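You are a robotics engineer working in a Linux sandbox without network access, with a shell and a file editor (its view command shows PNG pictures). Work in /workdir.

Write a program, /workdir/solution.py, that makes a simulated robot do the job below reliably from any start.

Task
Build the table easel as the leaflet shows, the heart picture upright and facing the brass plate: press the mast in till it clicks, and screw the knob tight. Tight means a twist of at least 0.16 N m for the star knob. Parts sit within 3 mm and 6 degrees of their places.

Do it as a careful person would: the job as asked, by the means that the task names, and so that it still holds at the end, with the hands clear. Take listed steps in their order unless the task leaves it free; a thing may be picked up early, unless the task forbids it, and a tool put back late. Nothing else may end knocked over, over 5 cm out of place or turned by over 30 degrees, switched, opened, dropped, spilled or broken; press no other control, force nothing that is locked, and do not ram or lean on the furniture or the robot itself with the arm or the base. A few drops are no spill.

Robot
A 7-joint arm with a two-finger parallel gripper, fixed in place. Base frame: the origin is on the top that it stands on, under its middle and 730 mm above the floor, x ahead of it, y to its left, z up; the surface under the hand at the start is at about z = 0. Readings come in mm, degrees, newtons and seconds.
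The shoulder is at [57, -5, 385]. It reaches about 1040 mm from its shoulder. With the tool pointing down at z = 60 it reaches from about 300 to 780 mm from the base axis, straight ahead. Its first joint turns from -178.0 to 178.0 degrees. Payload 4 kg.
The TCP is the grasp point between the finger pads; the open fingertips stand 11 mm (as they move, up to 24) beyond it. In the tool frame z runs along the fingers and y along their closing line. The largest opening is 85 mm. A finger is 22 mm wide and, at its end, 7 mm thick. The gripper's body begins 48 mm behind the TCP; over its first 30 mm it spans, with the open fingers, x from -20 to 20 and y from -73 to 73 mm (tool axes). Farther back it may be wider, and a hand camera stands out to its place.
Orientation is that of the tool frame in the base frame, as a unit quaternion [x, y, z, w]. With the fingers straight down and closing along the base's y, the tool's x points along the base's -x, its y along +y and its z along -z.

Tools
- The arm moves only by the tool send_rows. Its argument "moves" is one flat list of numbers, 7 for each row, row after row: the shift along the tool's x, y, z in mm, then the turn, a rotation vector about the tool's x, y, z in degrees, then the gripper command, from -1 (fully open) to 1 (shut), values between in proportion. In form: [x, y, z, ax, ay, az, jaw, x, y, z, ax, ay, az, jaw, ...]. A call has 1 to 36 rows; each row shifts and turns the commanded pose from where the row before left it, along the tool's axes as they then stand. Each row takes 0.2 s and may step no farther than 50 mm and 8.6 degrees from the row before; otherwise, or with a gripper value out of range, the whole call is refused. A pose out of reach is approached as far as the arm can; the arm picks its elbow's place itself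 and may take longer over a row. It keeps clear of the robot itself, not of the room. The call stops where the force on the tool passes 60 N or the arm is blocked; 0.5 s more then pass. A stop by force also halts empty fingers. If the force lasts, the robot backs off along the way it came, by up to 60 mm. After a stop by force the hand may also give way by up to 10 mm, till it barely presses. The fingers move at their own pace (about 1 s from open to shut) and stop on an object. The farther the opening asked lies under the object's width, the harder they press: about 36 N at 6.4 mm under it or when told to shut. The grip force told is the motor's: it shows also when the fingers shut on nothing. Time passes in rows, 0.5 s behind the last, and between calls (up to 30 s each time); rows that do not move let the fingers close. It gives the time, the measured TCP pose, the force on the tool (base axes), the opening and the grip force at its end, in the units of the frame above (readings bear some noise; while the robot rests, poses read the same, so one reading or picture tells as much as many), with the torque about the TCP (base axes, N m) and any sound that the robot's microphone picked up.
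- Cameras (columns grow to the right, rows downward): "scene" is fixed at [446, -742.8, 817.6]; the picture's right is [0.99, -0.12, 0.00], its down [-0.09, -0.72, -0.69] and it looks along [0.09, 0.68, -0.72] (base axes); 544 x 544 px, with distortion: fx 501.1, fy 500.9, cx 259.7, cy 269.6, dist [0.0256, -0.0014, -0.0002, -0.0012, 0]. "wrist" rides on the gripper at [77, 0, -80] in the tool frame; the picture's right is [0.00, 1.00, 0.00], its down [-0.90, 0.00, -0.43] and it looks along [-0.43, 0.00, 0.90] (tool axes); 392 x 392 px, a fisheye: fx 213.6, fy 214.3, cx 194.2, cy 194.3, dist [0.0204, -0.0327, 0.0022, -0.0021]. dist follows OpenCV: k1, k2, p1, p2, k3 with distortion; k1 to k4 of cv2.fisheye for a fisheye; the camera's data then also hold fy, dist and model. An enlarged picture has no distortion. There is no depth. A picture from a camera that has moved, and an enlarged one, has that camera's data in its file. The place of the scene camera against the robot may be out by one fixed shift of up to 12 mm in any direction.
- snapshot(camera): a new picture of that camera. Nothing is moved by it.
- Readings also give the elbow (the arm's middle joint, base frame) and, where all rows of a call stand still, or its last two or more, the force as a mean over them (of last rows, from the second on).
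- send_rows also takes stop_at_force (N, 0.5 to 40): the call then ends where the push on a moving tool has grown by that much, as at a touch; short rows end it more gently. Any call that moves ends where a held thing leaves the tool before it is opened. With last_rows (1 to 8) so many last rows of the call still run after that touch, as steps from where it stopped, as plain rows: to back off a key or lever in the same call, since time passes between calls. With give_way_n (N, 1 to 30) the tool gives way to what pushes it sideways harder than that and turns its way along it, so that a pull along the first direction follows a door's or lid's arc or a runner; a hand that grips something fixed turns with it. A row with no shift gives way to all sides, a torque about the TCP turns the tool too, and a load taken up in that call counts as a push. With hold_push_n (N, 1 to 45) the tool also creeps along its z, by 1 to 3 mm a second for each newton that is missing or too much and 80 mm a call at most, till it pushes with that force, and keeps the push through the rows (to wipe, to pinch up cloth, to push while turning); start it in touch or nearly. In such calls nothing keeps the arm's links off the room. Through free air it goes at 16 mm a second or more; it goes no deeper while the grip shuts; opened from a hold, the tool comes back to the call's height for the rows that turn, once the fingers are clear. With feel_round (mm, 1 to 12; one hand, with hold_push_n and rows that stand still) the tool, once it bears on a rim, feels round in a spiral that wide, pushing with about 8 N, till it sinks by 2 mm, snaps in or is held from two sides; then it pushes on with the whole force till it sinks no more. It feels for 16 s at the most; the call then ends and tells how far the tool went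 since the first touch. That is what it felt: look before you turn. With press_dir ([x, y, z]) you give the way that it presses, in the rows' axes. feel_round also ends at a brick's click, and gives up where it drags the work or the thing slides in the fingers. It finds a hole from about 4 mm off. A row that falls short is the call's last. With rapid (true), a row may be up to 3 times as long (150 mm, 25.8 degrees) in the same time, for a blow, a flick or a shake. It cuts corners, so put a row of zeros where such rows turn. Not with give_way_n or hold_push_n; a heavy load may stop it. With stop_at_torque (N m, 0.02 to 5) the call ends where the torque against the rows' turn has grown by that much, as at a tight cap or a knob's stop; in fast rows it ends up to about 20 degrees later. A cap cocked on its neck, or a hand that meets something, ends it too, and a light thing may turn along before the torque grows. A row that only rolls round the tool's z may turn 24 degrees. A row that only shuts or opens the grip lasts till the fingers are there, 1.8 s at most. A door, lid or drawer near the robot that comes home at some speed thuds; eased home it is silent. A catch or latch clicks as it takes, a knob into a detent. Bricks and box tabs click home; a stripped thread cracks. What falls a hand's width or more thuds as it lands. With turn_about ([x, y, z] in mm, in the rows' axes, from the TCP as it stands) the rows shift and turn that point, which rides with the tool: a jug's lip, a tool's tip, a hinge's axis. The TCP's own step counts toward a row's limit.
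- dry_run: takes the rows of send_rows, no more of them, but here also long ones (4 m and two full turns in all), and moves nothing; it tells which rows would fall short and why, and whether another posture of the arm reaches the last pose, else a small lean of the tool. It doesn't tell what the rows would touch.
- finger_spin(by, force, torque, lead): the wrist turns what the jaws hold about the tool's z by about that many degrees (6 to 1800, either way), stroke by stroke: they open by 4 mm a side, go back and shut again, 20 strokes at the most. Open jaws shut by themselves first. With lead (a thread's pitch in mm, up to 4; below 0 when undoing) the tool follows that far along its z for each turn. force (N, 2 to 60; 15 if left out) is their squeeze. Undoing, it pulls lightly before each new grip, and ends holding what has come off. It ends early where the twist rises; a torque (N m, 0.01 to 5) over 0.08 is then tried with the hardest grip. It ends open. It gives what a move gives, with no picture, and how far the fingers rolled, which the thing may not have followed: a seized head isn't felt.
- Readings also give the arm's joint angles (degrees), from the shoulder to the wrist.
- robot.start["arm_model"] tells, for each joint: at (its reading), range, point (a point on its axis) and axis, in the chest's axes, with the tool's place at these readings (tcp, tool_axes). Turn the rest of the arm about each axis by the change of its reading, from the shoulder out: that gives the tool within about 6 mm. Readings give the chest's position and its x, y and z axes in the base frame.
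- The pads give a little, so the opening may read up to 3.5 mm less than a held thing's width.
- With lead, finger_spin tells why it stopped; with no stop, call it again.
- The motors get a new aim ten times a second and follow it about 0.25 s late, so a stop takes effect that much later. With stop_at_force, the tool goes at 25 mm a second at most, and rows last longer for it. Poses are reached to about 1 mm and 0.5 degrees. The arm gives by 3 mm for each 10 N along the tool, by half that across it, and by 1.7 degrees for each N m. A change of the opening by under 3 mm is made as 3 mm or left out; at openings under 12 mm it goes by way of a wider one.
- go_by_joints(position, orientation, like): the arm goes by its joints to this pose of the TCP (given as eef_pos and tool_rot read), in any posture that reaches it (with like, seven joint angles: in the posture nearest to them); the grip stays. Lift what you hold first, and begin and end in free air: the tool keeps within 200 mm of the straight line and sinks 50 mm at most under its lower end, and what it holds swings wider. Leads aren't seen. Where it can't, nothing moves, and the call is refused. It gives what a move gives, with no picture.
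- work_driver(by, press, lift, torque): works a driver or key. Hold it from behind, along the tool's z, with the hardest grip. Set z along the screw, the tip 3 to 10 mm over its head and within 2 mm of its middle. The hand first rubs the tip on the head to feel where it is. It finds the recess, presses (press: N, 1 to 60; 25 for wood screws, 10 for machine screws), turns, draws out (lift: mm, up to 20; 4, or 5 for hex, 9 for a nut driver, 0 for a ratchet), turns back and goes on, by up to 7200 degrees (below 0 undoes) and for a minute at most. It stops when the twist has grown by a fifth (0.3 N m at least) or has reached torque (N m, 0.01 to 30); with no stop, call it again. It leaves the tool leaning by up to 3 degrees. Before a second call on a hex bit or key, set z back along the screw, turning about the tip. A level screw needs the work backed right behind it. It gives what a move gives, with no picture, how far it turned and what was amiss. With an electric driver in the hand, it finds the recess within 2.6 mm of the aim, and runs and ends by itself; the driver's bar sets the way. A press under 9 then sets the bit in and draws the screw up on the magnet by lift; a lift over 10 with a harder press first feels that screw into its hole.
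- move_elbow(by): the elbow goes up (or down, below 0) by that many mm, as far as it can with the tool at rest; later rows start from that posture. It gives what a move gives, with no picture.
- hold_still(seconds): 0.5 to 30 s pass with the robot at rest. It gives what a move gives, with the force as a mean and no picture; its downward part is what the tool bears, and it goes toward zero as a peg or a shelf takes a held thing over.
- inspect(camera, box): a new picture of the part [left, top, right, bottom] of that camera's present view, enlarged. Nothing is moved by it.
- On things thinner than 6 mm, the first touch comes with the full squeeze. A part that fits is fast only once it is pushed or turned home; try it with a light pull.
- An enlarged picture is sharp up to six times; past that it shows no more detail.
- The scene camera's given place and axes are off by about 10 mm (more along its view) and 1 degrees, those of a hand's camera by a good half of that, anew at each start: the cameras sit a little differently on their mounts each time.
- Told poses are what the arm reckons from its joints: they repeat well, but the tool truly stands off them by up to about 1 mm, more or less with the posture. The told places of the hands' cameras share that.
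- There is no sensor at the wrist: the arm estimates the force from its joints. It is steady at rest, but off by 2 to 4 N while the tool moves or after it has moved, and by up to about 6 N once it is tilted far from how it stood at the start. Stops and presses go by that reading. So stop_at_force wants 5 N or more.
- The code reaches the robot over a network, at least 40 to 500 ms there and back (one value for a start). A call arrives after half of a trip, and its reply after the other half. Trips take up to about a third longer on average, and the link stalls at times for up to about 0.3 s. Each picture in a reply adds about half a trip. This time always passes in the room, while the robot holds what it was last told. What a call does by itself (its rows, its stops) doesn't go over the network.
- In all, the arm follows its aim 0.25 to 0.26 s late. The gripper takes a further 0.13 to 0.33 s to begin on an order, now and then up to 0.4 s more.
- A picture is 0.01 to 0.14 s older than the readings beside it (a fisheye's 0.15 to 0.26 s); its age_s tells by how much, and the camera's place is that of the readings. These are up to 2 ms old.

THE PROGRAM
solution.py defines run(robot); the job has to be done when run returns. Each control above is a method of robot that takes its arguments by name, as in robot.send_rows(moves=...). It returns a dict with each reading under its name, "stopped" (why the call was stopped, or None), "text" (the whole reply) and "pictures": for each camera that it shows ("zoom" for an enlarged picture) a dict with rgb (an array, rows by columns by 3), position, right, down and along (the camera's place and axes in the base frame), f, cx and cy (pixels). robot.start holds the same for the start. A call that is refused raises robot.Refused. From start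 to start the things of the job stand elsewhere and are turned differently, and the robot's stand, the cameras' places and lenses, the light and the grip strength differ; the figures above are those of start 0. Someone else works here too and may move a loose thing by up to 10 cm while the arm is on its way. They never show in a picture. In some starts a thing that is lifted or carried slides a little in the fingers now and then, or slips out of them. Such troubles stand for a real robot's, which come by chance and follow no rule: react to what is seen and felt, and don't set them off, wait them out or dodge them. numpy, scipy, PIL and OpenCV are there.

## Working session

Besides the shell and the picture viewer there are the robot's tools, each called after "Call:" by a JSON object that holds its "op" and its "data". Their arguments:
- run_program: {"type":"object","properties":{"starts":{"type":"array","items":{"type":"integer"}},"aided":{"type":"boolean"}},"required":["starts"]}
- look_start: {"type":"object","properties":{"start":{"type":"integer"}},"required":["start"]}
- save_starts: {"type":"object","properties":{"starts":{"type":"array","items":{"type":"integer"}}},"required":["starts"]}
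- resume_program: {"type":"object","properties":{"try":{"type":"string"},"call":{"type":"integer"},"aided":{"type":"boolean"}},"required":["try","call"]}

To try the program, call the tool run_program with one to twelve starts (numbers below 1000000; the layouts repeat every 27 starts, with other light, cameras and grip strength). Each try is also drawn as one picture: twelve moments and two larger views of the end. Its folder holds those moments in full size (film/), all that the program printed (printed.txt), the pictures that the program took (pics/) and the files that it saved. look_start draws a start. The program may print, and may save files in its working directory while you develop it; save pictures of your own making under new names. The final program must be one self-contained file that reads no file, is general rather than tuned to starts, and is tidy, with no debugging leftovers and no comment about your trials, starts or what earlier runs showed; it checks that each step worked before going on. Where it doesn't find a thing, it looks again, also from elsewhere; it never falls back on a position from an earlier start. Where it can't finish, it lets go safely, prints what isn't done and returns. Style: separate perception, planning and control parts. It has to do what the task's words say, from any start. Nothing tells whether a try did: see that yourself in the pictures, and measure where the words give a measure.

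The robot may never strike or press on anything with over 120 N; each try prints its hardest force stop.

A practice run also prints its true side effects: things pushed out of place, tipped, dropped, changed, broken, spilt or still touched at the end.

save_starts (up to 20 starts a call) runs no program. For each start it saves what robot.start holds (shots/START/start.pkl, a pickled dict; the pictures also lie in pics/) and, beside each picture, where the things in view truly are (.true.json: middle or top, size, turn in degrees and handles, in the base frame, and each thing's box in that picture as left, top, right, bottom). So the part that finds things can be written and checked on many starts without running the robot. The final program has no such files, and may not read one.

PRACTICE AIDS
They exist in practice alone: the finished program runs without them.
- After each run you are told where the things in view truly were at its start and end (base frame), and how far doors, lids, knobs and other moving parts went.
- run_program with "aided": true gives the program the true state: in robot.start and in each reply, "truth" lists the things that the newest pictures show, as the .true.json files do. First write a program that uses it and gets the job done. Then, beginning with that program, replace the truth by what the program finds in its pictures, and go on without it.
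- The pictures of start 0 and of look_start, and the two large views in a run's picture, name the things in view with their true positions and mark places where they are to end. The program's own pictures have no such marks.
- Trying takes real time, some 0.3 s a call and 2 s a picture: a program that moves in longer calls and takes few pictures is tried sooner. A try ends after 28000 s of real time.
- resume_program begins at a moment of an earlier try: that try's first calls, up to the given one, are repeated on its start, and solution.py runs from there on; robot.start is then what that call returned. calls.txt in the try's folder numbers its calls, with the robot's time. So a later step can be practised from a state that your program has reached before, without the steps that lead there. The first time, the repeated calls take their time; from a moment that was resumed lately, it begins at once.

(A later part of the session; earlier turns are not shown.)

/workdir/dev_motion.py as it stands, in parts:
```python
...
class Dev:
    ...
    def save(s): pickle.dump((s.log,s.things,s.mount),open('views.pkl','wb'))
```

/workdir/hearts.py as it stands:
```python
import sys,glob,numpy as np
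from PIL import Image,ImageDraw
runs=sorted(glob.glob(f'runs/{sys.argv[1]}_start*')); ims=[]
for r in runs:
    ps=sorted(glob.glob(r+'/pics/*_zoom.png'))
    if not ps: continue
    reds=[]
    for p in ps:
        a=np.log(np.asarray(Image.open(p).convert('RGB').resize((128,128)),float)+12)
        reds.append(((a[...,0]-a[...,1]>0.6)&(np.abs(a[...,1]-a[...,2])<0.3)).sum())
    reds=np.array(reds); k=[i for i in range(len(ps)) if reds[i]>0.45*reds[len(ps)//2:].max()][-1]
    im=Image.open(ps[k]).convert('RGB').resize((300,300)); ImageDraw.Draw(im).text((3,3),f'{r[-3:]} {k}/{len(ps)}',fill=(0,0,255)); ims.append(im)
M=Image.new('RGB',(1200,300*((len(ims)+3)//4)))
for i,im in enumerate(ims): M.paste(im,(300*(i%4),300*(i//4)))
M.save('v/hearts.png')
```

View /workdir/v/hearts.png

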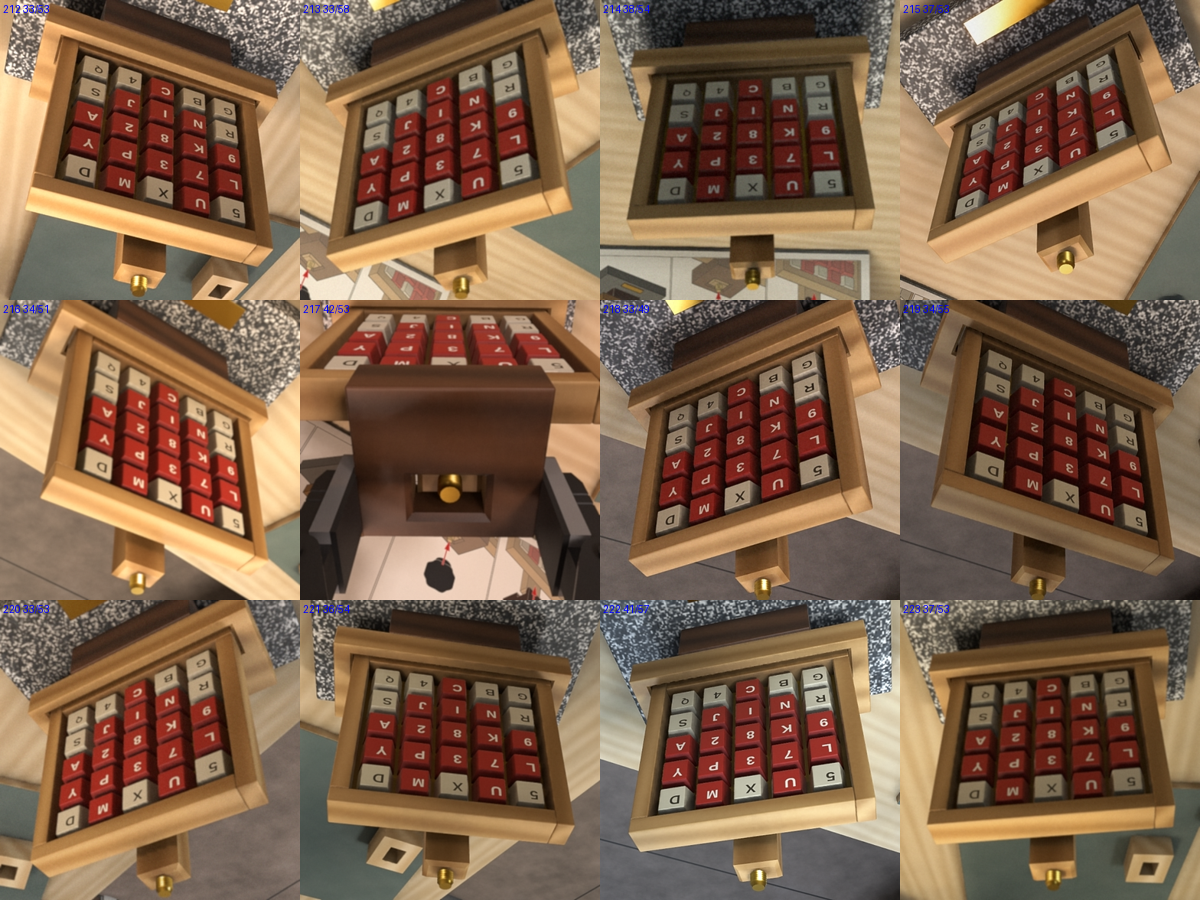

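View /workdir/runs/041_start213/film.png

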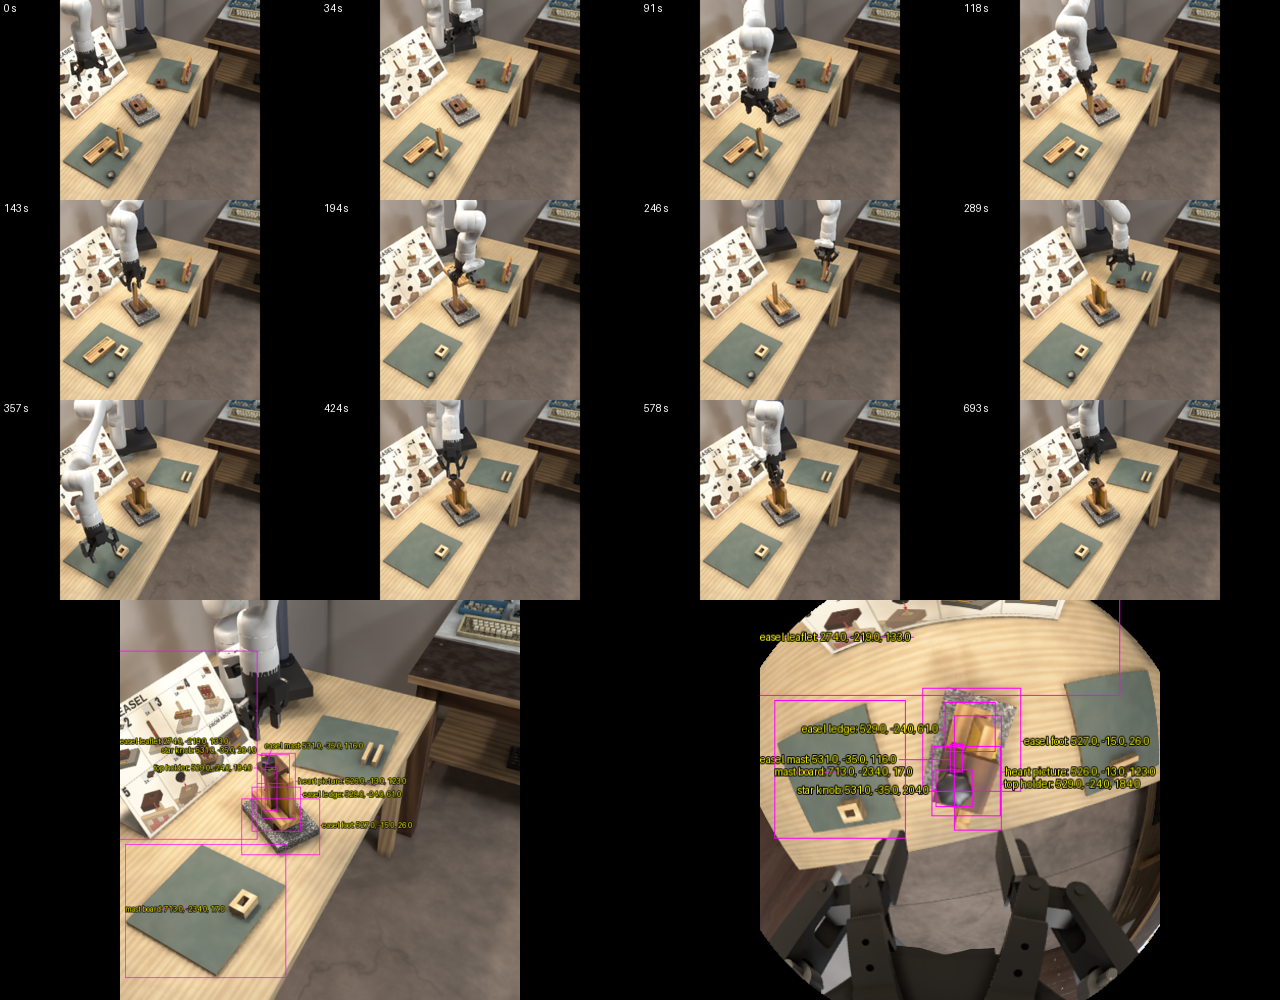

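```bash
cd /workdir && cat src/i_job.py
```

```text
# ======================================================================================
# Control: the job
# ======================================================================================

class Builder:
    """Does the steps of the leaflet."""

    TRIES = 15
    DITHER = ((0, 0), (0, 0), (1.2, 0), (-1.2, 0), (0, 1.2), (0, -1.2))
    CIRCLES = (0.8, 1.4, 2.0)
    LEAD, TIGHT_HEIGHT, TORQUE, SPINS = 1.25, 194, 0.28, 4

    def __init__(self, robot):
        self.body = Body(robot)
        self.scene, self.eyes = self.body.scene, Eyes(self.body)
        self.misses, self.unloaded, self.origin = 0, np.zeros(3), None

    def build(self):
        body = self.body
        body.line(shift(z=max(0, 350 - body.tool[2, 3])) @ body.tool)
        self.eyes.take_stock()
        for shape in STEPS:
            self.mount(shape)
            print(f"The {shape.name} is in place.")

    def mount(self, shape):
        """Works on a part until it sits in its place."""
        self.misses, lost, placed, setbacks = 0, shape not in self.scene.parts, False, []
        for _ in range(self.TRIES):
            try:
                if lost:
                    placed, lost = self.find_again(shape), False
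                if not (placed or self.body.held):
                    self.pick(shape)
                placed = placed or self.bring(shape)
                if placed:
                    if shape is KNOB:
                        self.tighten()
                    self.scene.seated.append(shape)
                    return
            except Setback as setback:
                print(f"The {shape.name}: {setback}.")
                again = not placed and str(setback) in map(str, setbacks[-1:])
                lost = not self.body.held and (again or isinstance(setback, Lost) or shape not in self.scene.parts)
                setbacks.append(setback)
                if sum(isinstance(past, Impasse) for past in setbacks) > 2:
                    break
        raise Setback(f"the {shape.name} could not be fitted")

    def find_again(self, shape):
        """Looks for a lost part, in its seat first if it was lost right over that; tells whether it is home."""
        last, due = self.scene.parts.get(shape), Thing(shape, self.scene.seat(shape))
        if last and np.linalg.norm((last.middle - due.middle)[:2]) < 25:
            with contextlib.suppress(Lost):
                self.eyes.go_round(due)
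                return self.eyes.sits(shape, STEPS[shape].seat) and shape is not MAST or shape is KNOB
        self.eyes.recover(shape)
        return False

    def approach(self, shape):
        """Brings the open hand before a part; gives the path to take it on, the width to grip and the fingers' play."""
        body, scene, looked = self.body, self.scene, False
        grasp = planned_for = None
        for _ in range(10):
            handling, thing = Handling(scene, shape), scene.parts[shape]
            if grasp is None or max(gap(planned_for, thing.pose)) > 5:
                grasp, planned_for = handling.grasp(thing.pose, body.tool), thing.pose
            if grasp is None and looked:
                self.shuffle(shape)
                continue
            if grasp is None:
                self.eyes.go_round(thing)
            else:
                tool, width, play = grasp
                path = handling.path(thing.pose, tool, handling.lift())
                if looked and body.near(path[0]):
                    return path, width, play
                with self.trying(path[1]):
                    body.travel(path)
                body.grip(width + play)
            if self.eyes.look(shape) is None:
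                self.eyes.recover(shape)
                grasp = None
            looked = True
        raise Impasse("it keeps showing elsewhere")

    def shuffle(self, shape):
        """Makes a move with the fingertips on a part that can't be taken as it lies, and looks at the outcome."""
        body, scene = self.body, self.scene
        planner = Righting if shape is PICTURE and lies_flat(scene.parts[shape]) else Sliding
        move = planner(scene, shape).next_move()
        if move is None:
            raise Impasse("there is no way to take it")
        body.travel(move.path)
        body.grip(move.opening)
        if move.drags and body.line(shift(z=-8) @ move.path[1], stop_at_force=6):
            body.wipe(move.path[1:], 9)
        elif not move.drags and not body.line(move.path[1], stop_at_force=8):
            body.line(move.path[2], 30)
            body.follow(move.path[3:-1])
        scene.place(shape, move.after)
        body.line(shift(z=50) @ body.aim, 60)
        body.aim = body.tool
        self.eyes.go_round(scene.parts[shape])
        if not self.eyes.confirm(shape):
            self.eyes.recover(shape)

    @contextlib.contextmanager
    def trying(self, grip):
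        """Notes a grip if it fails, so that the next try favours another."""
        try:
            yield
        except Setback:
            self.scene.failed_grips.append(grip)
            raise

    def close_on(self, back, on, width, play):
        """Moves the open fingers round a part and shuts them on it."""
        body = self.body
        body.grip(width + play)
        body.line(back)
        body.line(on, stop_at_force=12)
        if gap(body.tool, on)[0] > 3.5:
            body.line(back, 100)
            raise Setback("the hand met something on the way to it")
        body.grip(0)
        if not -4 < body.opening - width < 3:
            body.grip(width + play)
            body.line(back, 100)
            raise Setback("the fingers didn't shut on it")

    def pick(self, shape):
        body = self.body
        (back, on, raised), width, play = self.approach(shape)
        with self.trying(on):
            self.close_on(back, on, width, play)
        self.unloaded, self.origin = body.force, self.scene.parts.pop(shape).pose
        body.held, body.held_width = Thing(shape, between_pads(shape, inverse(body.tool) @ self.origin)), width
        if body.line(raised, stop_at_force=14) or not self.eyes.look_in_hand():
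            body.line(on, stop_at_force=14)
            self.let_go(play)
            raise Setback("it didn't come away as it should")
        self.hoist(apply(self.origin, shape.points)[:, 2].min() + raised[2, 3] - on[2, 3])

    def hoist(self, height):
        """Lifts on until the held part's lowest point is at this height; it hangs lower if it has slid."""
        body = self.body
        for _ in range(3):
            sag = height - apply(body.cargo[0].pose, body.held.shape.points)[:, 2].min()
            if sag < 7 or body.line(shift(z=sag) @ body.aim, stop_at_force=14):
                return
            self.eyes.look_in_hand()

    def bring(self, shape):
        """Puts the held part in its seat or, if its grasp doesn't suit that, on a free spot; tells whether it sits."""
        body, scene, looked = self.body, self.scene, False
        for _ in range(5):
            handling, tool = Handling(scene, shape), inverse(body.held.pose)
            goal, final = handling.destination(tool, body.held_width, body.tool, self.misses > 2)
            if goal is None:
                goal = self.origin
                scene.failed_grips.append(goal @ tool)
            rise = handling.hover(goal) if final else handling.lift()
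            path = handling.path(goal, tool, rise, handling.twist * final)[::-1]
            if looked and body.near(path[0]):
                break
            body.travel(path)
            self.eyes.look_in_hand()
            looked = not final or self.eyes.look_at_easel() is not None or self.eyes.look_past_cargo()
            if not looked:
                self.eyes.recover(FOOT)
        else:
            raise Setback("its place keeps showing elsewhere")
        play = np.clip(handling.play(goal, tool, body.held_width, rise, held=True), 9, 24)
        if not final:
            body.line(shift(z=8) @ body.holding_at(goal), 40)
            self.set_down(play)
            self.misses = 0
            return False
        if not self.insert(shape, goal @ shift(*self.DITHER[self.misses % len(self.DITHER)])):
            self.misses += 1
            self.ease()
            body.line(pose(position=rise) @ body.holding_at(goal), 25)
            raise Setback("it didn't go home")
        self.let_go(play)
        if shape is not KNOB and not self.eyes.sits(shape, STEPS[shape].seat) and shape is not MAST:
            raise Setback("it doesn't show in its place")
        return True

    def set_down(self, play):
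        """Lowers the held part until it bears on something, and lets go."""
        body = self.body
        self.unloaded = body.force
        drop = min(body.cargo[0].corners[:, 2].min() + 25, apply(body.tool, body.hand.shape.points)[:, 2].min())
        body.line(shift(z=self.scene.table - drop) @ body.aim, 12, stop_at_force=5)
        self.let_go(play)

    def offset(self, goal):
        """Where the held part is, in the frame of its goal."""
        return apply(inverse(goal), self.body.cargo[0].pose[:3, 3])

    def insert(self, shape, goal):
        """Takes the held part down along the goal's z axis; tells whether it went home."""
        body, step = self.body, STEPS[shape]
        body.line(body.holding_at(goal @ shift(z=step.entry + 4)), 40)
        self.unloaded = body.force
        if step.neck and not self.coax(goal, step.neck):
            return False
        self.slide_down(goal, step.slack)
        if not -max(6, step.slack) < self.offset(goal)[2] < step.slack:
            return False
        return self.press_home(goal) if shape is MAST else self.start_thread(goal) if shape is KNOB else True

    def coax(self, goal, neck):
        """Circles the held part down through the neck of its fit, ever wider; tells whether it got through."""
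        body, way = self.body, np.arange(1, 37) / 36
        for radius in self.CIRCLES:
            if body.line(body.holding_at(goal @ shift(z=neck + 2.5)), 12, stop_at_force=8):
                self.eyes.look_in_hand()
                return False
            out = radius * np.minimum(1, 9 * np.minimum(way, 1 - way))
            helix = np.c_[out * np.cos(9 * np.pi * way), out * np.sin(9 * np.pi * way), neck + 2.5 - 7 * way]
            body.follow(body.holding_at(goal @ pose(position=helix)))
            self.eyes.look_in_hand()
            if self.offset(goal)[2] < neck - 2:
                return True
            body.line(shift(z=7) @ body.aim, 20)
        return False

    def slide_down(self, goal, slack):
        """Lowers the held part until it bears; where it sticks too high, it yields to the side push and goes on."""
        body, aside, checks, off = self.body, np.zeros(2), 0, self.offset(goal)
        while checks < 3:
            before = off[2]
            body.line(body.holding_at(goal @ shift(*aside, -8)), stop_at_force=6 + 1.5 * checks)
            if abs(self.offset(goal)[2]) >= slack:
                self.eyes.look_in_hand()
            off = self.offset(goal)
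            if off[2] < slack:
                break
            checks += off[2] > before - 3
            aside = off[:2] + np.clip(0.1 * (body.force - self.unloaded) @ goal[:3, :2], -0.5, 0.5)
            body.line(body.holding_at(goal @ shift(*aside, off[2] + 2)), 20)

    def press_home(self, goal):
        """Presses the mast down; tells whether its catch clicked."""
        body = self.body
        for force in (22, 14, 14):
            if not body.reading.get("heard"):
                body.line(pose(position=-10 * goal[:3, 2]) @ body.aim, 8, stop_at_force=force)
        return bool(body.reading.get("heard"))

    def start_thread(self, goal):
        """Gives the knob a first twist on its stud; tells whether it then holds against a light pull."""
        body = self.body
        level = body.aim
        twisted = goal @ turn(Z, Handling.TWIST) @ inverse(goal) @ level
        body.line(shift(z=-1.2) @ twisted)
        self.unloaded = body.force
        body.line(shift(z=3) @ twisted, 10)
        holds = body.aim[2, 3] - body.tool[2, 3] > 1.5
        body.line(twisted, 10)
        self.unloaded = body.force
        return holds

    def tighten(self):
        """Takes the knob on its stud squarely and turns it down until it is tight."""
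        body, scene, stud = self.body, self.scene, STEPS[KNOB].seat[:2, 3]
        self.eyes.sits(KNOB, shift(*stud, scene.parts[KNOB].pose[2, 3] - scene.table))
        knob = levelled(scene.seat(KNOB), scene.parts[KNOB].pose[2, 3])
        path = Handling(scene, KNOB).turning(knob, body.tool)
        body.travel(path)
        self.close_on(*path, 32, 14)
        spins = (body.call("finger_spin", by=900, force=15, torque=self.TORQUE, lead=self.LEAD)
                 for _ in range(self.SPINS))
        tight = any("torque asked" in (reply["stopped"] or "") for reply in spins)
        self.let_go(20)
        if not self.eyes.sits(KNOB, shift(*stud, self.TIGHT_HEIGHT)) or not tight:
            raise Setback("it isn't down and tight")

    def ease(self, keep=2):
        """Takes the push off the part, but for so many newtons."""
        body = self.body
        if body.force[2] - self.unloaded[2] > keep + 2:
            body.line(shift(z=body.tool[2, 3] - body.aim[2, 3] - 0.3 * keep) @ body.aim, 20)

    def let_go(self, play):
        body = self.body
        if body.held:
            self.ease()
            self.scene.parts[body.held.shape], body.held = body.cargo[0], None
        body.grip(body.held_width + play)
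        body.line(body.aim @ shift(z=-Handling.BACK), 100)

    def finish(self):
        """Puts down whatever is still held, on a free spot if one can be reached, and takes the hand clear."""
        body, scene = self.body, self.scene
        if body.held:
            with contextlib.suppress(Setback):
                handling, tool = Handling(scene, body.held.shape), inverse(body.held.pose)
                spot = handling.stopover(tool, body.held_width, body.tool, True)[0]
                body.travel(handling.path(self.origin if spot is None else spot, tool, handling.lift())[::-1])
        if body.held:
            with contextlib.suppress(Setback):
                self.set_down(14)
        for _, free, _ in scene.exits(body.tool, body.posture, body.load):
            if scene.room(apply(free, body.load)) > 45:
                body.line(free)
                break


def run(robot):
    builder = Builder(robot)
    try:
        builder.build()
    except Exception as trouble:
        missing = ", ".join(shape.name for shape in STEPS if shape not in builder.scene.seated)
        print(f"Giving up: {trouble}. Not done: {missing}.")
    try:
        builder.finish()
    except Exception as trouble:
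        print(f"The hand could not be taken clear: {trouble}.")
```

```bash
cd /workdir && cat dev_resume.py | head -60; cat strip.py; ls runs/041_start213/pics | tail -50 | tr '\n' ' '
```

```text
# ---- resume harness: restores the program's knowledge from an earlier run; EXP(builder) is then called ----
import pickle
def resumed(robot,run,k):
    import os; f=f'/workdir/runs/{run}/start.pkl'
    first=pickle.load(open(f if os.path.exists(f) else f'/workdir/shots/{int(run.split("start")[1])%27}/start.pkl','rb'))
    now=dict(robot.start)
    class P:
        Refused=robot.Refused; start=first
        def __getattr__(s,n): return getattr(robot,n)
    b=Builder(P()); b.body.reading=now; b.body.aim=b.body.tool; b.body.asked=b.body.opening
    p,(me,tool,w,things,cargo,seated),fits=pickle.load(open(f'/workdir/runs/{run}/views.pkl','rb'))[k]
    S={s.name:s for s in (FOOT,MAST,LEDGE,PICTURE,HOLDER,KNOB,LEAFLET,MAT,WALL,PEDESTAL.shape,*RACKS.values())}
    sc=b.scene; sc.fixed=[]
    for n,a in things:
        if S[n] in STEPS or S[n] is FOOT: sc.parts[S[n]]=Thing(S[n],a)
        else: sc.fixed.append(Thing(S[n],a))
    sc.seated=[S[n] for n in seated[0]]; sc.table=sc.parts[FOOT].pose[2,3]; b.eyes.mount=me
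    return b
def tr(b,name='heart picture',cam='scene'):
    r=b.body.robot.snapshot(camera=cam); t=[t for t in r['truth'] if t['name']==name]
    return (t[0]['centre'],t[0]['yaw'],t[0]['tilt']) if t else None
def run(robot):
    b=resumed(robot,*FROM); EXP(b)
import sys,glob,numpy as np
from PIL import Image,ImageDraw
r=sys.argv[1]; a,b=int(sys.argv[2]),int(sys.argv[3])
ps=sorted(glob.glob(f'runs/{r}/pics/*_zoom.png'))[a:b]
n=5; s=250
M=Image.new('RGB',(n*s,s*((len(ps)+n-1)//n)))
for i,p in enumerate(ps):
    im=Image.open(p).convert('RGB').resize((s,s)); ImageDraw.Draw(im).text((3,3),f'{a+i} {p[-12:-9]}',fill=(0,0,255)); M.paste(im,(s*(i%n),s*(i//n)))
M.save(sys.argv[4] if len(sys.argv)>4 else 'v/strip.png')
130_zoom.json 130_zoom.png 135_zoom.json 135_zoom.png 142_zoom.json 142_zoom.png 146_zoom.json 146_zoom.png 147_zoom.json 147_zoom.png 153_zoom.json 153_zoom.png 158_zoom.json 158_zoom.png 159_zoom.json 159_zoom.png 165_zoom.json 165_zoom.png 172_zoom.json 172_zoom.png 179_zoom.json 179_zoom.png 180_zoom.json 180_zoom.png 190_zoom.json 190_zoom.png 191_zoom.json 191_zoom.png 201_zoom.json 201_zoom.png 202_zoom.json 202_zoom.png 212_zoom.json 212_zoom.png 220_zoom.json 220_zoom.png 228_zoom.json 228_zoom.png 231_zoom.json 231_zoom.png 232_zoom.json 232_zoom.png 242_zoom.json 242_zoom.png 243_zoom.json 243_zoom.png 258_zoom.json 258_zoom.png 259_zoom.json 259_zoom.png 
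```

```bash
cd /workdir && n=$(ls runs/041_start213/pics/*_zoom.png | wc -l); python3 strip.py 041_start213 $((n-20)) $n v/strip.png; grep -l "star knob: it didn't go home" runs/0{30,31,32,33,34,35,36,37,38,39,40,41}_*/printed.txt 2>/dev/null
```

```text
runs/036_start85/printed.txt
runs/041_start213/printed.txt
runs/041_start220/printed.txt
```

View /workdir/v/strip.png

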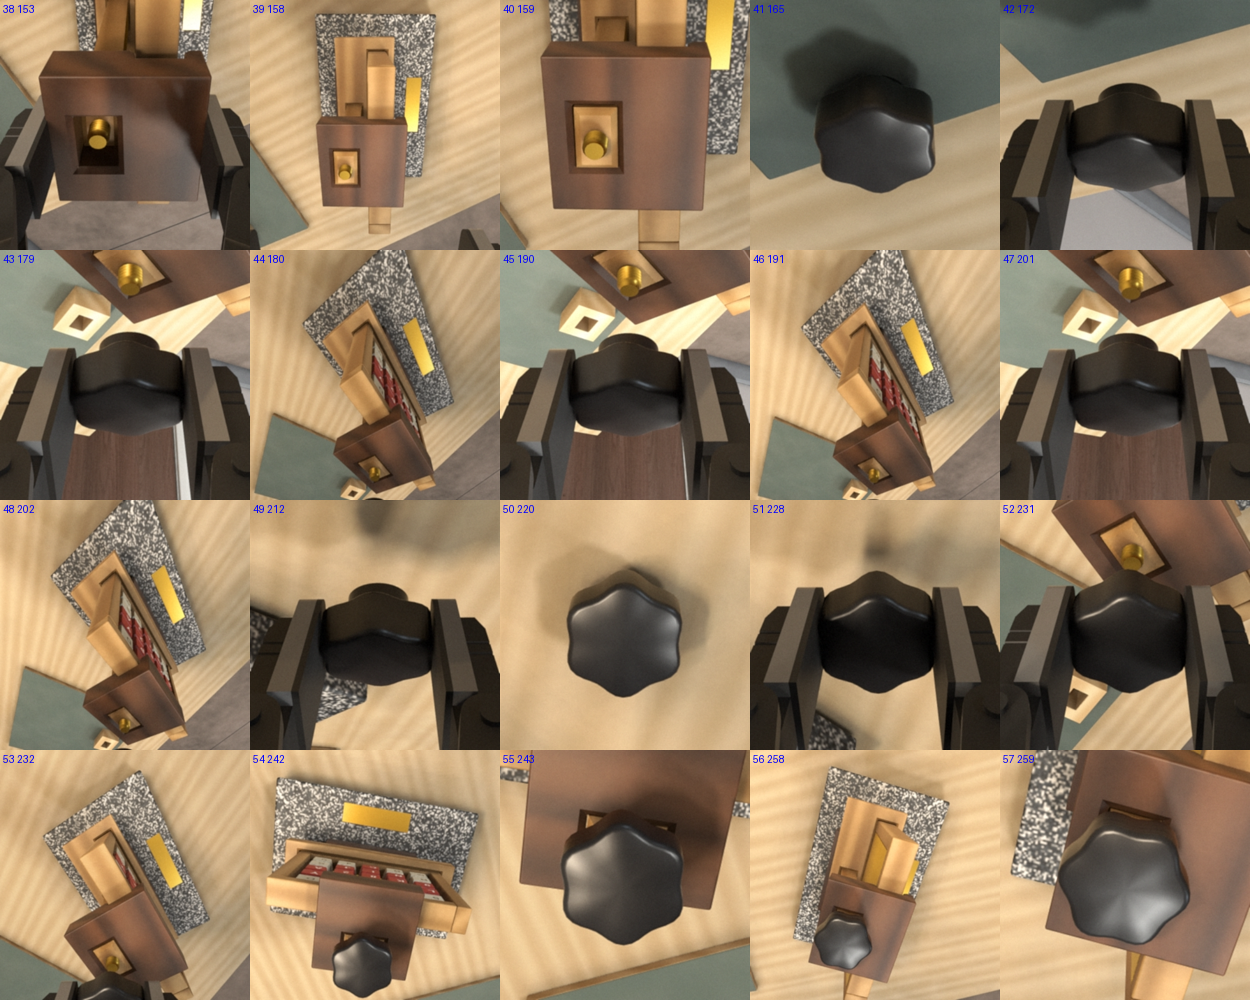

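Call:
{"op": "run_program", "data": {"starts": [224,225,226,227,228,229,230,231,232,233,234,235]}}

```text
start 224: the program ran to its end; ended at 569 s after 177 calls; force stops 0; side effects: none; picture: runs/042_start224/film.png
truly, at the start (base frame, mm): easel foot middle [627.0, 44.0, 26.0], turned 165.0 degrees; easel ledge middle [416.0, -54.0, 18.0], turned 166.0 degrees; heart picture middle [836.0, 202.0, 68.0], turned 37.0 degrees; top holder middle [748.0, 235.0, 18.0], turned 173.0 degrees; easel mast middle [484.0, -153.0, 95.0], turned 54.0 degrees; star knob middle [438.0, -202.0, 20.0], turned 27.0 degrees; easel leaflet middle [414.0, 349.0, 133.0], turned 53.0 degrees; picture board middle [803.0, 277.0, 15.0], turned 37.0 degrees
truly, at the end (base frame, mm): easel foot middle [627.0, 44.0, 26.0], turned 165.0 degrees; easel ledge middle [625.0, 35.0, 61.0], turned 165.0 degrees; heart picture middle [628.0, 46.0, 123.0], turned 165.0 degrees; top holder middle [624.0, 34.0, 184.0], turned 165.0 degrees; easel mast middle [622.0, 24.0, 116.0], turned -15.0 degrees; star knob middle [622.0, 24.0, 204.0], turned 47.0 degrees; mast board middle [406.0, -134.0, 17.0], turned 54.0 degrees; picture board middle [803.0, 277.0, 15.0], turned 37.0 degrees; easel leaflet middle [414.0, 349.0, 133.0], turned 53.0 degrees
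The mast is in place.
The ledge is in place.
The picture is in place.
The top holder is in place.
The star knob is in place.

start 225: the program ran to its end; ended at 651 s after 199 calls; force stops 0; side effects: none; picture: runs/042_start225/film.png
truly, at the start (base frame, mm): easel foot middle [452.0, 42.0, 26.0], turned 8.0 degrees; easel ledge middle [205.0, -65.0, 18.0], turned -134.0 degrees; heart picture middle [707.0, 196.0, 68.0], turned 56.0 degrees; top holder middle [593.0, 133.0, 16.0], turned 81.0 degrees; easel mast middle [314.0, -225.0, 95.0], turned 39.0 degrees; star knob middle [378.0, -88.0, 11.0], turned -159.0 degrees; mast board middle [244.0, -185.0, 17.0], turned 39.0 degrees
truly, at the end (base frame, mm): easel foot middle [452.0, 42.0, 26.0], turned 8.0 degrees; easel ledge middle [451.0, 51.0, 61.0], turned 8.0 degrees; heart picture middle [452.0, 40.0, 123.0], turned 8.0 degrees; top holder middle [450.0, 51.0, 184.0], turned 8.0 degrees; easel mast middle [449.0, 62.0, 116.0], turned 8.0 degrees; star knob middle [449.0, 62.0, 204.0], turned -170.0 degrees; easel leaflet middle [312.0, 296.0, 133.0], turned 43.0 degrees; picture board middle [651.0, 257.0, 15.0], turned 56.0 degrees; mast board middle [244.0, -185.0, 17.0], turned 39.0 degrees
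The mast is in place.
The ledge is in place.
The picture is in place.
The top holder is in place.
The star knob is in place.

start 226: the program ran to its end; ended at 635 s after 192 calls; force stops 0; side effects: none; picture: runs/042_start226/film.png
truly, at the start (base frame, mm): easel foot middle [542.0, -3.0, 26.0], turned 118.0 degrees; easel ledge middle [209.0, -120.0, 18.0], turned -41.0 degrees; heart picture middle [766.0, 149.0, 68.0], turned 19.0 degrees; top holder middle [805.0, 234.0, 18.0], turned -18.0 degrees; easel mast middle [354.0, -185.0, 95.0], turned 47.0 degrees; star knob middle [425.0, -144.0, 20.0], turned -41.0 degrees; easel leaflet middle [306.0, 255.0, 133.0], turned 52.0 degrees; mast board middle [279.0, -155.0, 17.0], turned 47.0 degrees; picture board middle [759.0, 231.0, 15.0], turned 19.0 degrees
truly, at the end (base frame, mm): easel foot middle [542.0, -3.0, 26.0], turned 118.0 degrees; easel ledge middle [533.0, -7.0, 61.0], turned 118.0 degrees; heart picture middle [544.0, -2.0, 123.0], turned 118.0 degrees; top holder middle [533.0, -7.0, 184.0], turned 118.0 degrees; easel mast middle [524.0, -12.0, 116.0], turned 118.0 degrees; star knob middle [524.0, -12.0, 204.0], turned -60.0 degrees; easel leaflet middle [306.0, 255.0, 133.0], turned 52.0 degrees; mast board middle [279.0, -155.0, 17.0], turned 47.0 degrees
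The mast is in place.
The ledge: it slipped out of the fingers.
The ledge is in place.
The picture is in place.
The top holder is in place.
The star knob is in place.

start 227: the program ran to its end; ended at 584 s after 178 calls; force stops 0; side effects: none; picture: runs/042_start227/film.png
truly, at the start (base frame, mm): easel foot middle [576.0, 127.0, 26.0], turned -145.0 degrees; easel ledge middle [291.0, -17.0, 18.0], turned -96.0 degrees; heart picture middle [822.0, 214.0, 68.0], turned 43.0 degrees; top holder middle [635.0, 330.0, 15.0], turned -135.0 degrees; easel mast middle [414.0, -97.0, 95.0], turned 42.0 degrees; star knob middle [337.0, -175.0, 20.0], turned 77.0 degrees; mast board middle [342.0, -62.0, 17.0], turned 42.0 degrees
truly, at the end (base frame, mm): easel foot middle [576.0, 127.0, 26.0], turned -145.0 degrees; easel ledge middle [582.0, 120.0, 61.0], turned -146.0 degrees; heart picture middle [575.0, 129.0, 123.0], turned -146.0 degrees; top holder middle [581.0, 120.0, 184.0], turned -145.0 degrees; easel mast middle [587.0, 111.0, 116.0], turned 35.0 degrees; star knob middle [587.0, 111.0, 204.0], turned 95.0 degrees; picture board middle [782.0, 286.0, 15.0], turned 43.0 degrees; easel leaflet middle [341.0, 369.0, 133.0], turned 29.0 degrees; mast board middle [342.0, -62.0, 17.0], turned 42.0 degrees
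The mast is in place.
The ledge is in place.
The picture is in place.
The top holder is in place.
The star knob is in place.

start 228: the program ran to its end; ended at 636 s after 188 calls; force stops 0; side effects: none; picture: runs/042_start228/film.png
truly, at the start (base frame, mm): easel foot middle [565.0, 16.0, 26.0], turned -178.0 degrees; easel ledge middle [388.0, -90.0, 18.0], turned -176.0 degrees; heart picture middle [813.0, 205.0, 68.0], turned 48.0 degrees; top holder middle [577.0, 257.0, 14.0], turned 137.0 degrees; easel mast middle [382.0, -206.0, 95.0], turned 30.0 degrees; star knob middle [450.0, -216.0, 20.0], turned 128.0 degrees; mast board middle [319.0, -156.0, 17.0], turned 30.0 degrees
truly, at the end (base frame, mm): easel foot middle [565.0, 16.0, 26.0], turned -178.0 degrees; easel ledge middle [565.0, 7.0, 61.0], turned -179.0 degrees; heart picture middle [566.0, 18.0, 123.0], turned -178.0 degrees; top holder middle [565.0, 7.0, 184.0], turned -178.0 degrees; easel mast middle [565.0, -4.0, 116.0], turned 2.0 degrees; star knob middle [565.0, -4.0, 204.0], turned 124.0 degrees; mast board middle [319.0, -156.0, 17.0], turned 30.0 degrees; easel leaflet middle [276.0, 232.0, 133.0], turned 36.0 degrees
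The mast is in place.
The ledge is in place.
The picture is in place.
The top holder is in place.
The star knob is in place.

start 229: the program ran to its end; ended at 599 s after 200 calls; force stops 0; side effects: none; picture: runs/042_start229/film.png
truly, at the start (base frame, mm): easel foot middle [628.0, 83.0, 26.0], turned -176.0 degrees; easel ledge middle [412.0, -61.0, 18.0], turned -27.0 degrees; heart picture middle [869.0, 210.0, 68.0], turned 46.0 degrees; top holder middle [722.0, 236.0, 18.0], turned -21.0 degrees; easel mast middle [484.0, -164.0, 95.0], turned 54.0 degrees; star knob middle [370.0, -133.0, 20.0], turned -180.0 degrees; easel leaflet middle [398.0, 239.0, 133.0], turned 47.0 degrees; mast board middle [406.0, -145.0, 17.0], turned 54.0 degrees
truly, at the end (base frame, mm): easel foot middle [628.0, 83.0, 26.0], turned -176.0 degrees; easel ledge middle [628.0, 73.0, 61.0], turned -176.0 degrees; heart picture middle [627.0, 84.0, 123.0], turned -176.0 degrees; top holder middle [628.0, 73.0, 184.0], turned -176.0 degrees; easel mast middle [629.0, 63.0, 116.0], turned 4.0 degrees; star knob middle [629.0, 63.0, 204.0], turned -174.0 degrees; easel leaflet middle [398.0, 239.0, 133.0], turned 47.0 degrees; picture board middle [825.0, 280.0, 15.0], turned 46.0 degrees; mast board middle [406.0, -145.0, 17.0], turned 54.0 degrees
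The mast is in place.
The ledge is in place.
The picture is in place.
The top holder is in place.
The star knob is in place.

start 230: the program ran to its end; ended at 754 s after 224 calls; force stops 0; side effects: none; picture: runs/042_start230/film.png
truly, at the start (base frame, mm): easel foot middle [475.0, 47.0, 26.0], turned -110.0 degrees; easel ledge middle [206.0, -164.0, 18.0], turned 24.0 degrees; heart picture middle [769.0, 170.0, 68.0], turned 56.0 degrees; top holder middle [560.0, 244.0, 15.0], turned 171.0 degrees; easel mast middle [304.0, -205.0, 95.0], turned 35.0 degrees; star knob middle [247.0, -241.0, 20.0], turned -54.0 degrees; mast board middle [236.0, -160.0, 17.0], turned 35.0 degrees
truly, at the end (base frame, mm): easel foot middle [475.0, 47.0, 26.0], turned -110.0 degrees; easel ledge middle [483.0, 44.0, 61.0], turned -110.0 degrees; heart picture middle [473.0, 47.0, 123.0], turned -110.0 degrees; top holder middle [484.0, 43.0, 184.0], turned -110.0 degrees; easel mast middle [493.0, 40.0, 116.0], turned 70.0 degrees; star knob middle [493.0, 40.0, 204.0], turned -46.0 degrees; easel leaflet middle [272.0, 269.0, 133.0], turned 39.0 degrees; picture board middle [714.0, 231.0, 15.0], turned 56.0 degrees; mast board middle [236.0, -160.0, 17.0], turned 35.0 degrees
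The mast: it slipped out of the fingers.
The mast is in place.
The ledge is in place.
The picture: it slipped out of the fingers.
The picture is in place.
The top holder is in place.
The star knob is in place.

start 231: the program ran to its end; ended at 660 s after 214 calls; force stops 0; side effects: none; picture: runs/042_start231/film.png
truly, at the start (base frame, mm): easel foot middle [361.0, 311.0, 26.0], turned -18.0 degrees; easel ledge middle [560.0, 260.0, 18.0], turned -47.0 degrees; heart picture middle [73.0, 476.0, 68.0], turned -179.0 degrees; top holder middle [29.0, 397.0, 18.0], turned -139.0 degrees; easel mast middle [648.0, 419.0, 95.0], turned 161.0 degrees; star knob middle [767.0, 333.0, 20.0], turned -121.0 degrees; picture board middle [54.0, 396.0, 15.0], turned -179.0 degrees
truly, at the end (base frame, mm): easel foot middle [361.0, 311.0, 26.0], turned -18.0 degrees; easel ledge middle [364.0, 320.0, 61.0], turned -18.0 degrees; heart picture middle [360.0, 309.0, 123.0], turned -18.0 degrees; top holder middle [365.0, 320.0, 184.0], turned -18.0 degrees; easel mast middle [368.0, 330.0, 116.0], turned 162.0 degrees; star knob middle [368.0, 330.0, 204.0], turned -136.0 degrees; easel leaflet middle [435.0, 36.0, 133.0], turned -172.0 degrees; mast board middle [653.0, 338.0, 17.0], turned 161.0 degrees; picture board middle [54.0, 396.0, 15.0], turned -179.0 degrees
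The mast is in place.
The ledge is in place.
The picture: it didn't go home.
The picture: it didn't go home.
The picture is in place.
The top holder is in place.
The star knob is in place.

start 232: the program ran to its end; ended at 624 s after 194 calls; force stops 0; side effects: none; picture: runs/042_start232/film.png
truly, at the start (base frame, mm): easel foot middle [370.0, 452.0, 26.0], turned 100.0 degrees; easel ledge middle [288.0, 139.0, 18.0], turned -105.0 degrees; heart picture middle [457.0, 693.0, 68.0], turned 79.0 degrees; top holder middle [315.0, 605.0, 14.0], turned 173.0 degrees; easel mast middle [422.0, 184.0, 95.0], turned 84.0 degrees; star knob middle [404.0, 270.0, 20.0], turned 43.0 degrees; mast board middle [344.0, 162.0, 17.0], turned 84.0 degrees
truly, at the end (base frame, mm): easel foot middle [370.0, 452.0, 26.0], turned 100.0 degrees; easel ledge middle [361.0, 451.0, 61.0], turned 100.0 degrees; heart picture middle [373.0, 452.0, 123.0], turned 100.0 degrees; top holder middle [361.0, 451.0, 184.0], turned 100.0 degrees; easel mast middle [351.0, 449.0, 116.0], turned 100.0 degrees; star knob middle [351.0, 449.0, 204.0], turned 41.0 degrees; easel leaflet middle [33.0, 526.0, 133.0], turned 104.0 degrees; picture board middle [382.0, 728.0, 15.0], turned 79.0 degrees; mast board middle [344.0, 162.0, 17.0], turned 84.0 degrees
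The mast is in place.
The ledge: the hand met something on the way to it.
The ledge is in place.
The picture is in place.
The top holder is in place.
The star knob is in place.

start 233: the program ran to its end; ended at 634 s after 185 calls; force stops 0; side effects: none; picture: runs/042_start233/film.png
truly, at the start (base frame, mm): easel foot middle [448.0, 115.0, 26.0], turned 118.0 degrees; easel ledge middle [363.0, -64.0, 18.0], turned 156.0 degrees; heart picture middle [752.0, 250.0, 68.0], turned 70.0 degrees; top holder middle [692.0, 253.0, 18.0], turned 137.0 degrees; easel mast middle [348.0, -169.0, 95.0], turned 50.0 degrees; star knob middle [184.0, -161.0, 20.0], turned -133.0 degrees; easel leaflet middle [265.0, 366.0, 133.0], turned 58.0 degrees; picture board middle [684.0, 296.0, 15.0], turned 70.0 degrees
truly, at the end (base frame, mm): easel foot middle [448.0, 115.0, 26.0], turned 118.0 degrees; easel ledge middle [439.0, 110.0, 61.0], turned 118.0 degrees; heart picture middle [450.0, 116.0, 123.0], turned 118.0 degrees; top holder middle [439.0, 111.0, 184.0], turned 118.0 degrees; easel mast middle [430.0, 105.0, 116.0], turned 118.0 degrees; star knob middle [430.0, 105.0, 204.0], turned -121.0 degrees; easel leaflet middle [265.0, 366.0, 133.0], turned 58.0 degrees; mast board middle [271.0, -144.0, 17.0], turned 50.0 degrees; picture board middle [684.0, 296.0, 15.0], turned 70.0 degrees
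The mast is in place.
The ledge is in place.
The picture is in place.
The top holder is in place.
The star knob is in place.

start 234: the program ran to its end; ended at 703 s after 203 calls; force stops 0; side effects: none; picture: runs/042_start234/film.png
truly, at the start (base frame, mm): easel foot middle [476.0, -5.0, 26.0], turned -95.0 degrees; easel ledge middle [317.0, -344.0, 18.0], turned -120.0 degrees; heart picture middle [757.0, 127.0, 68.0], turned 62.0 degrees; top holder middle [642.0, 85.0, 18.0], turned 179.0 degrees; easel mast middle [361.0, -258.0, 95.0], turned 62.0 degrees; star knob middle [416.0, -220.0, 20.0], turned -172.0 degrees; easel leaflet middle [318.0, 221.0, 133.0], turned 42.0 degrees; picture board middle [696.0, 182.0, 15.0], turned 62.0 degrees
truly, at the end (base frame, mm): easel foot middle [476.0, -5.0, 26.0], turned -95.0 degrees; easel ledge middle [486.0, -5.0, 61.0], turned -94.0 degrees; heart picture middle [474.0, -4.0, 123.0], turned -94.0 degrees; top holder middle [486.0, -6.0, 184.0], turned -94.0 degrees; easel mast middle [496.0, -7.0, 116.0], turned 86.0 degrees; star knob middle [496.0, -7.0, 204.0], turned -152.0 degrees; easel leaflet middle [318.0, 221.0, 133.0], turned 42.0 degrees; picture board middle [696.0, 182.0, 15.0], turned 62.0 degrees; mast board middle [280.0, -249.0, 17.0], turned 62.0 degrees
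The mast: it didn't go home.
The mast: it didn't go home.
The mast is in place.
The ledge is in place.
The picture is in place.
The top holder is in place.
The star knob is in place.

start 235: the program ran to its end; ended at 535 s after 174 calls; force stops 0; side effects: none; picture: runs/042_start235/film.png
truly, at the start (base frame, mm): easel foot middle [498.0, 10.0, 26.0], turned -128.0 degrees; easel ledge middle [652.0, -161.0, 18.0], turned -128.0 degrees; heart picture middle [432.0, 253.0, 68.0], turned 132.0 degrees; top holder middle [315.0, 182.0, 18.0], turned 14.0 degrees; easel mast middle [751.0, -128.0, 95.0], turned 123.0 degrees; star knob middle [829.0, -186.0, 20.0], turned -34.0 degrees; easel leaflet middle [352.0, -237.0, 133.0], turned 128.0 degrees; mast board middle [704.0, -193.0, 17.0], turned 123.0 degrees
truly, at the end (base frame, mm): easel foot middle [498.0, 10.0, 26.0], turned -128.0 degrees; easel ledge middle [505.0, 4.0, 61.0], turned -128.0 degrees; heart picture middle [496.0, 11.0, 123.0], turned -128.0 degrees; top holder middle [505.0, 4.0, 184.0], turned -128.0 degrees; easel mast middle [513.0, -3.0, 116.0], turned 52.0 degrees; star knob middle [513.0, -3.0, 204.0], turned -7.0 degrees; easel leaflet middle [352.0, -237.0, 133.0], turned 128.0 degrees; picture board middle [359.0, 214.0, 15.0], turned 132.0 degrees; mast board middle [704.0, -193.0, 17.0], turned 123.0 degrees
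The mast is in place.
The ledge is in place.
The picture is in place.
The top holder is in place.
The star knob is in place.
```

```bash
cd /workdir && python3 hearts.py 042 && ls runs/042_start230/film && python3 - <<'E'
import glob
from PIL import Image, ImageDraw
rs=sorted(glob.glob('runs/041_start*')+glob.glob('runs/042_start*'))
for tag,part in (('a',rs[:12]),('b',rs[12:])):
    s=250; M=Image.new('RGB',(6*s,4*s))
    for i,r in enumerate(part):
        f=Image.open(r+'/film.png').convert('RGB')
        a=f.crop((60,0,260,200)).resize((s,s)); b=f.crop((1020,400,1220,600)).resize((s,s))
        ImageDraw.Draw(a).text((3,3),r[-3:]+' start',fill=(255,255,0)); ImageDraw.Draw(b).text((3,3),r[-3:]+' end',fill=(255,255,0))
        M.paste(a,(2*s*(i%3),s*(i//3))); M.paste(b,(2*s*(i%3)+s,s*(i//3)))
    M.save(f'v/ends_{tag}.png')
E
```

```text
00_0s.png
01_32s.png
02_63s.png
03_110s.png
04_179s.png
05_214s.png
06_270s.png
07_321s.png
08_399s.png
09_468s.png
10_615s.png
11_754s.png
```

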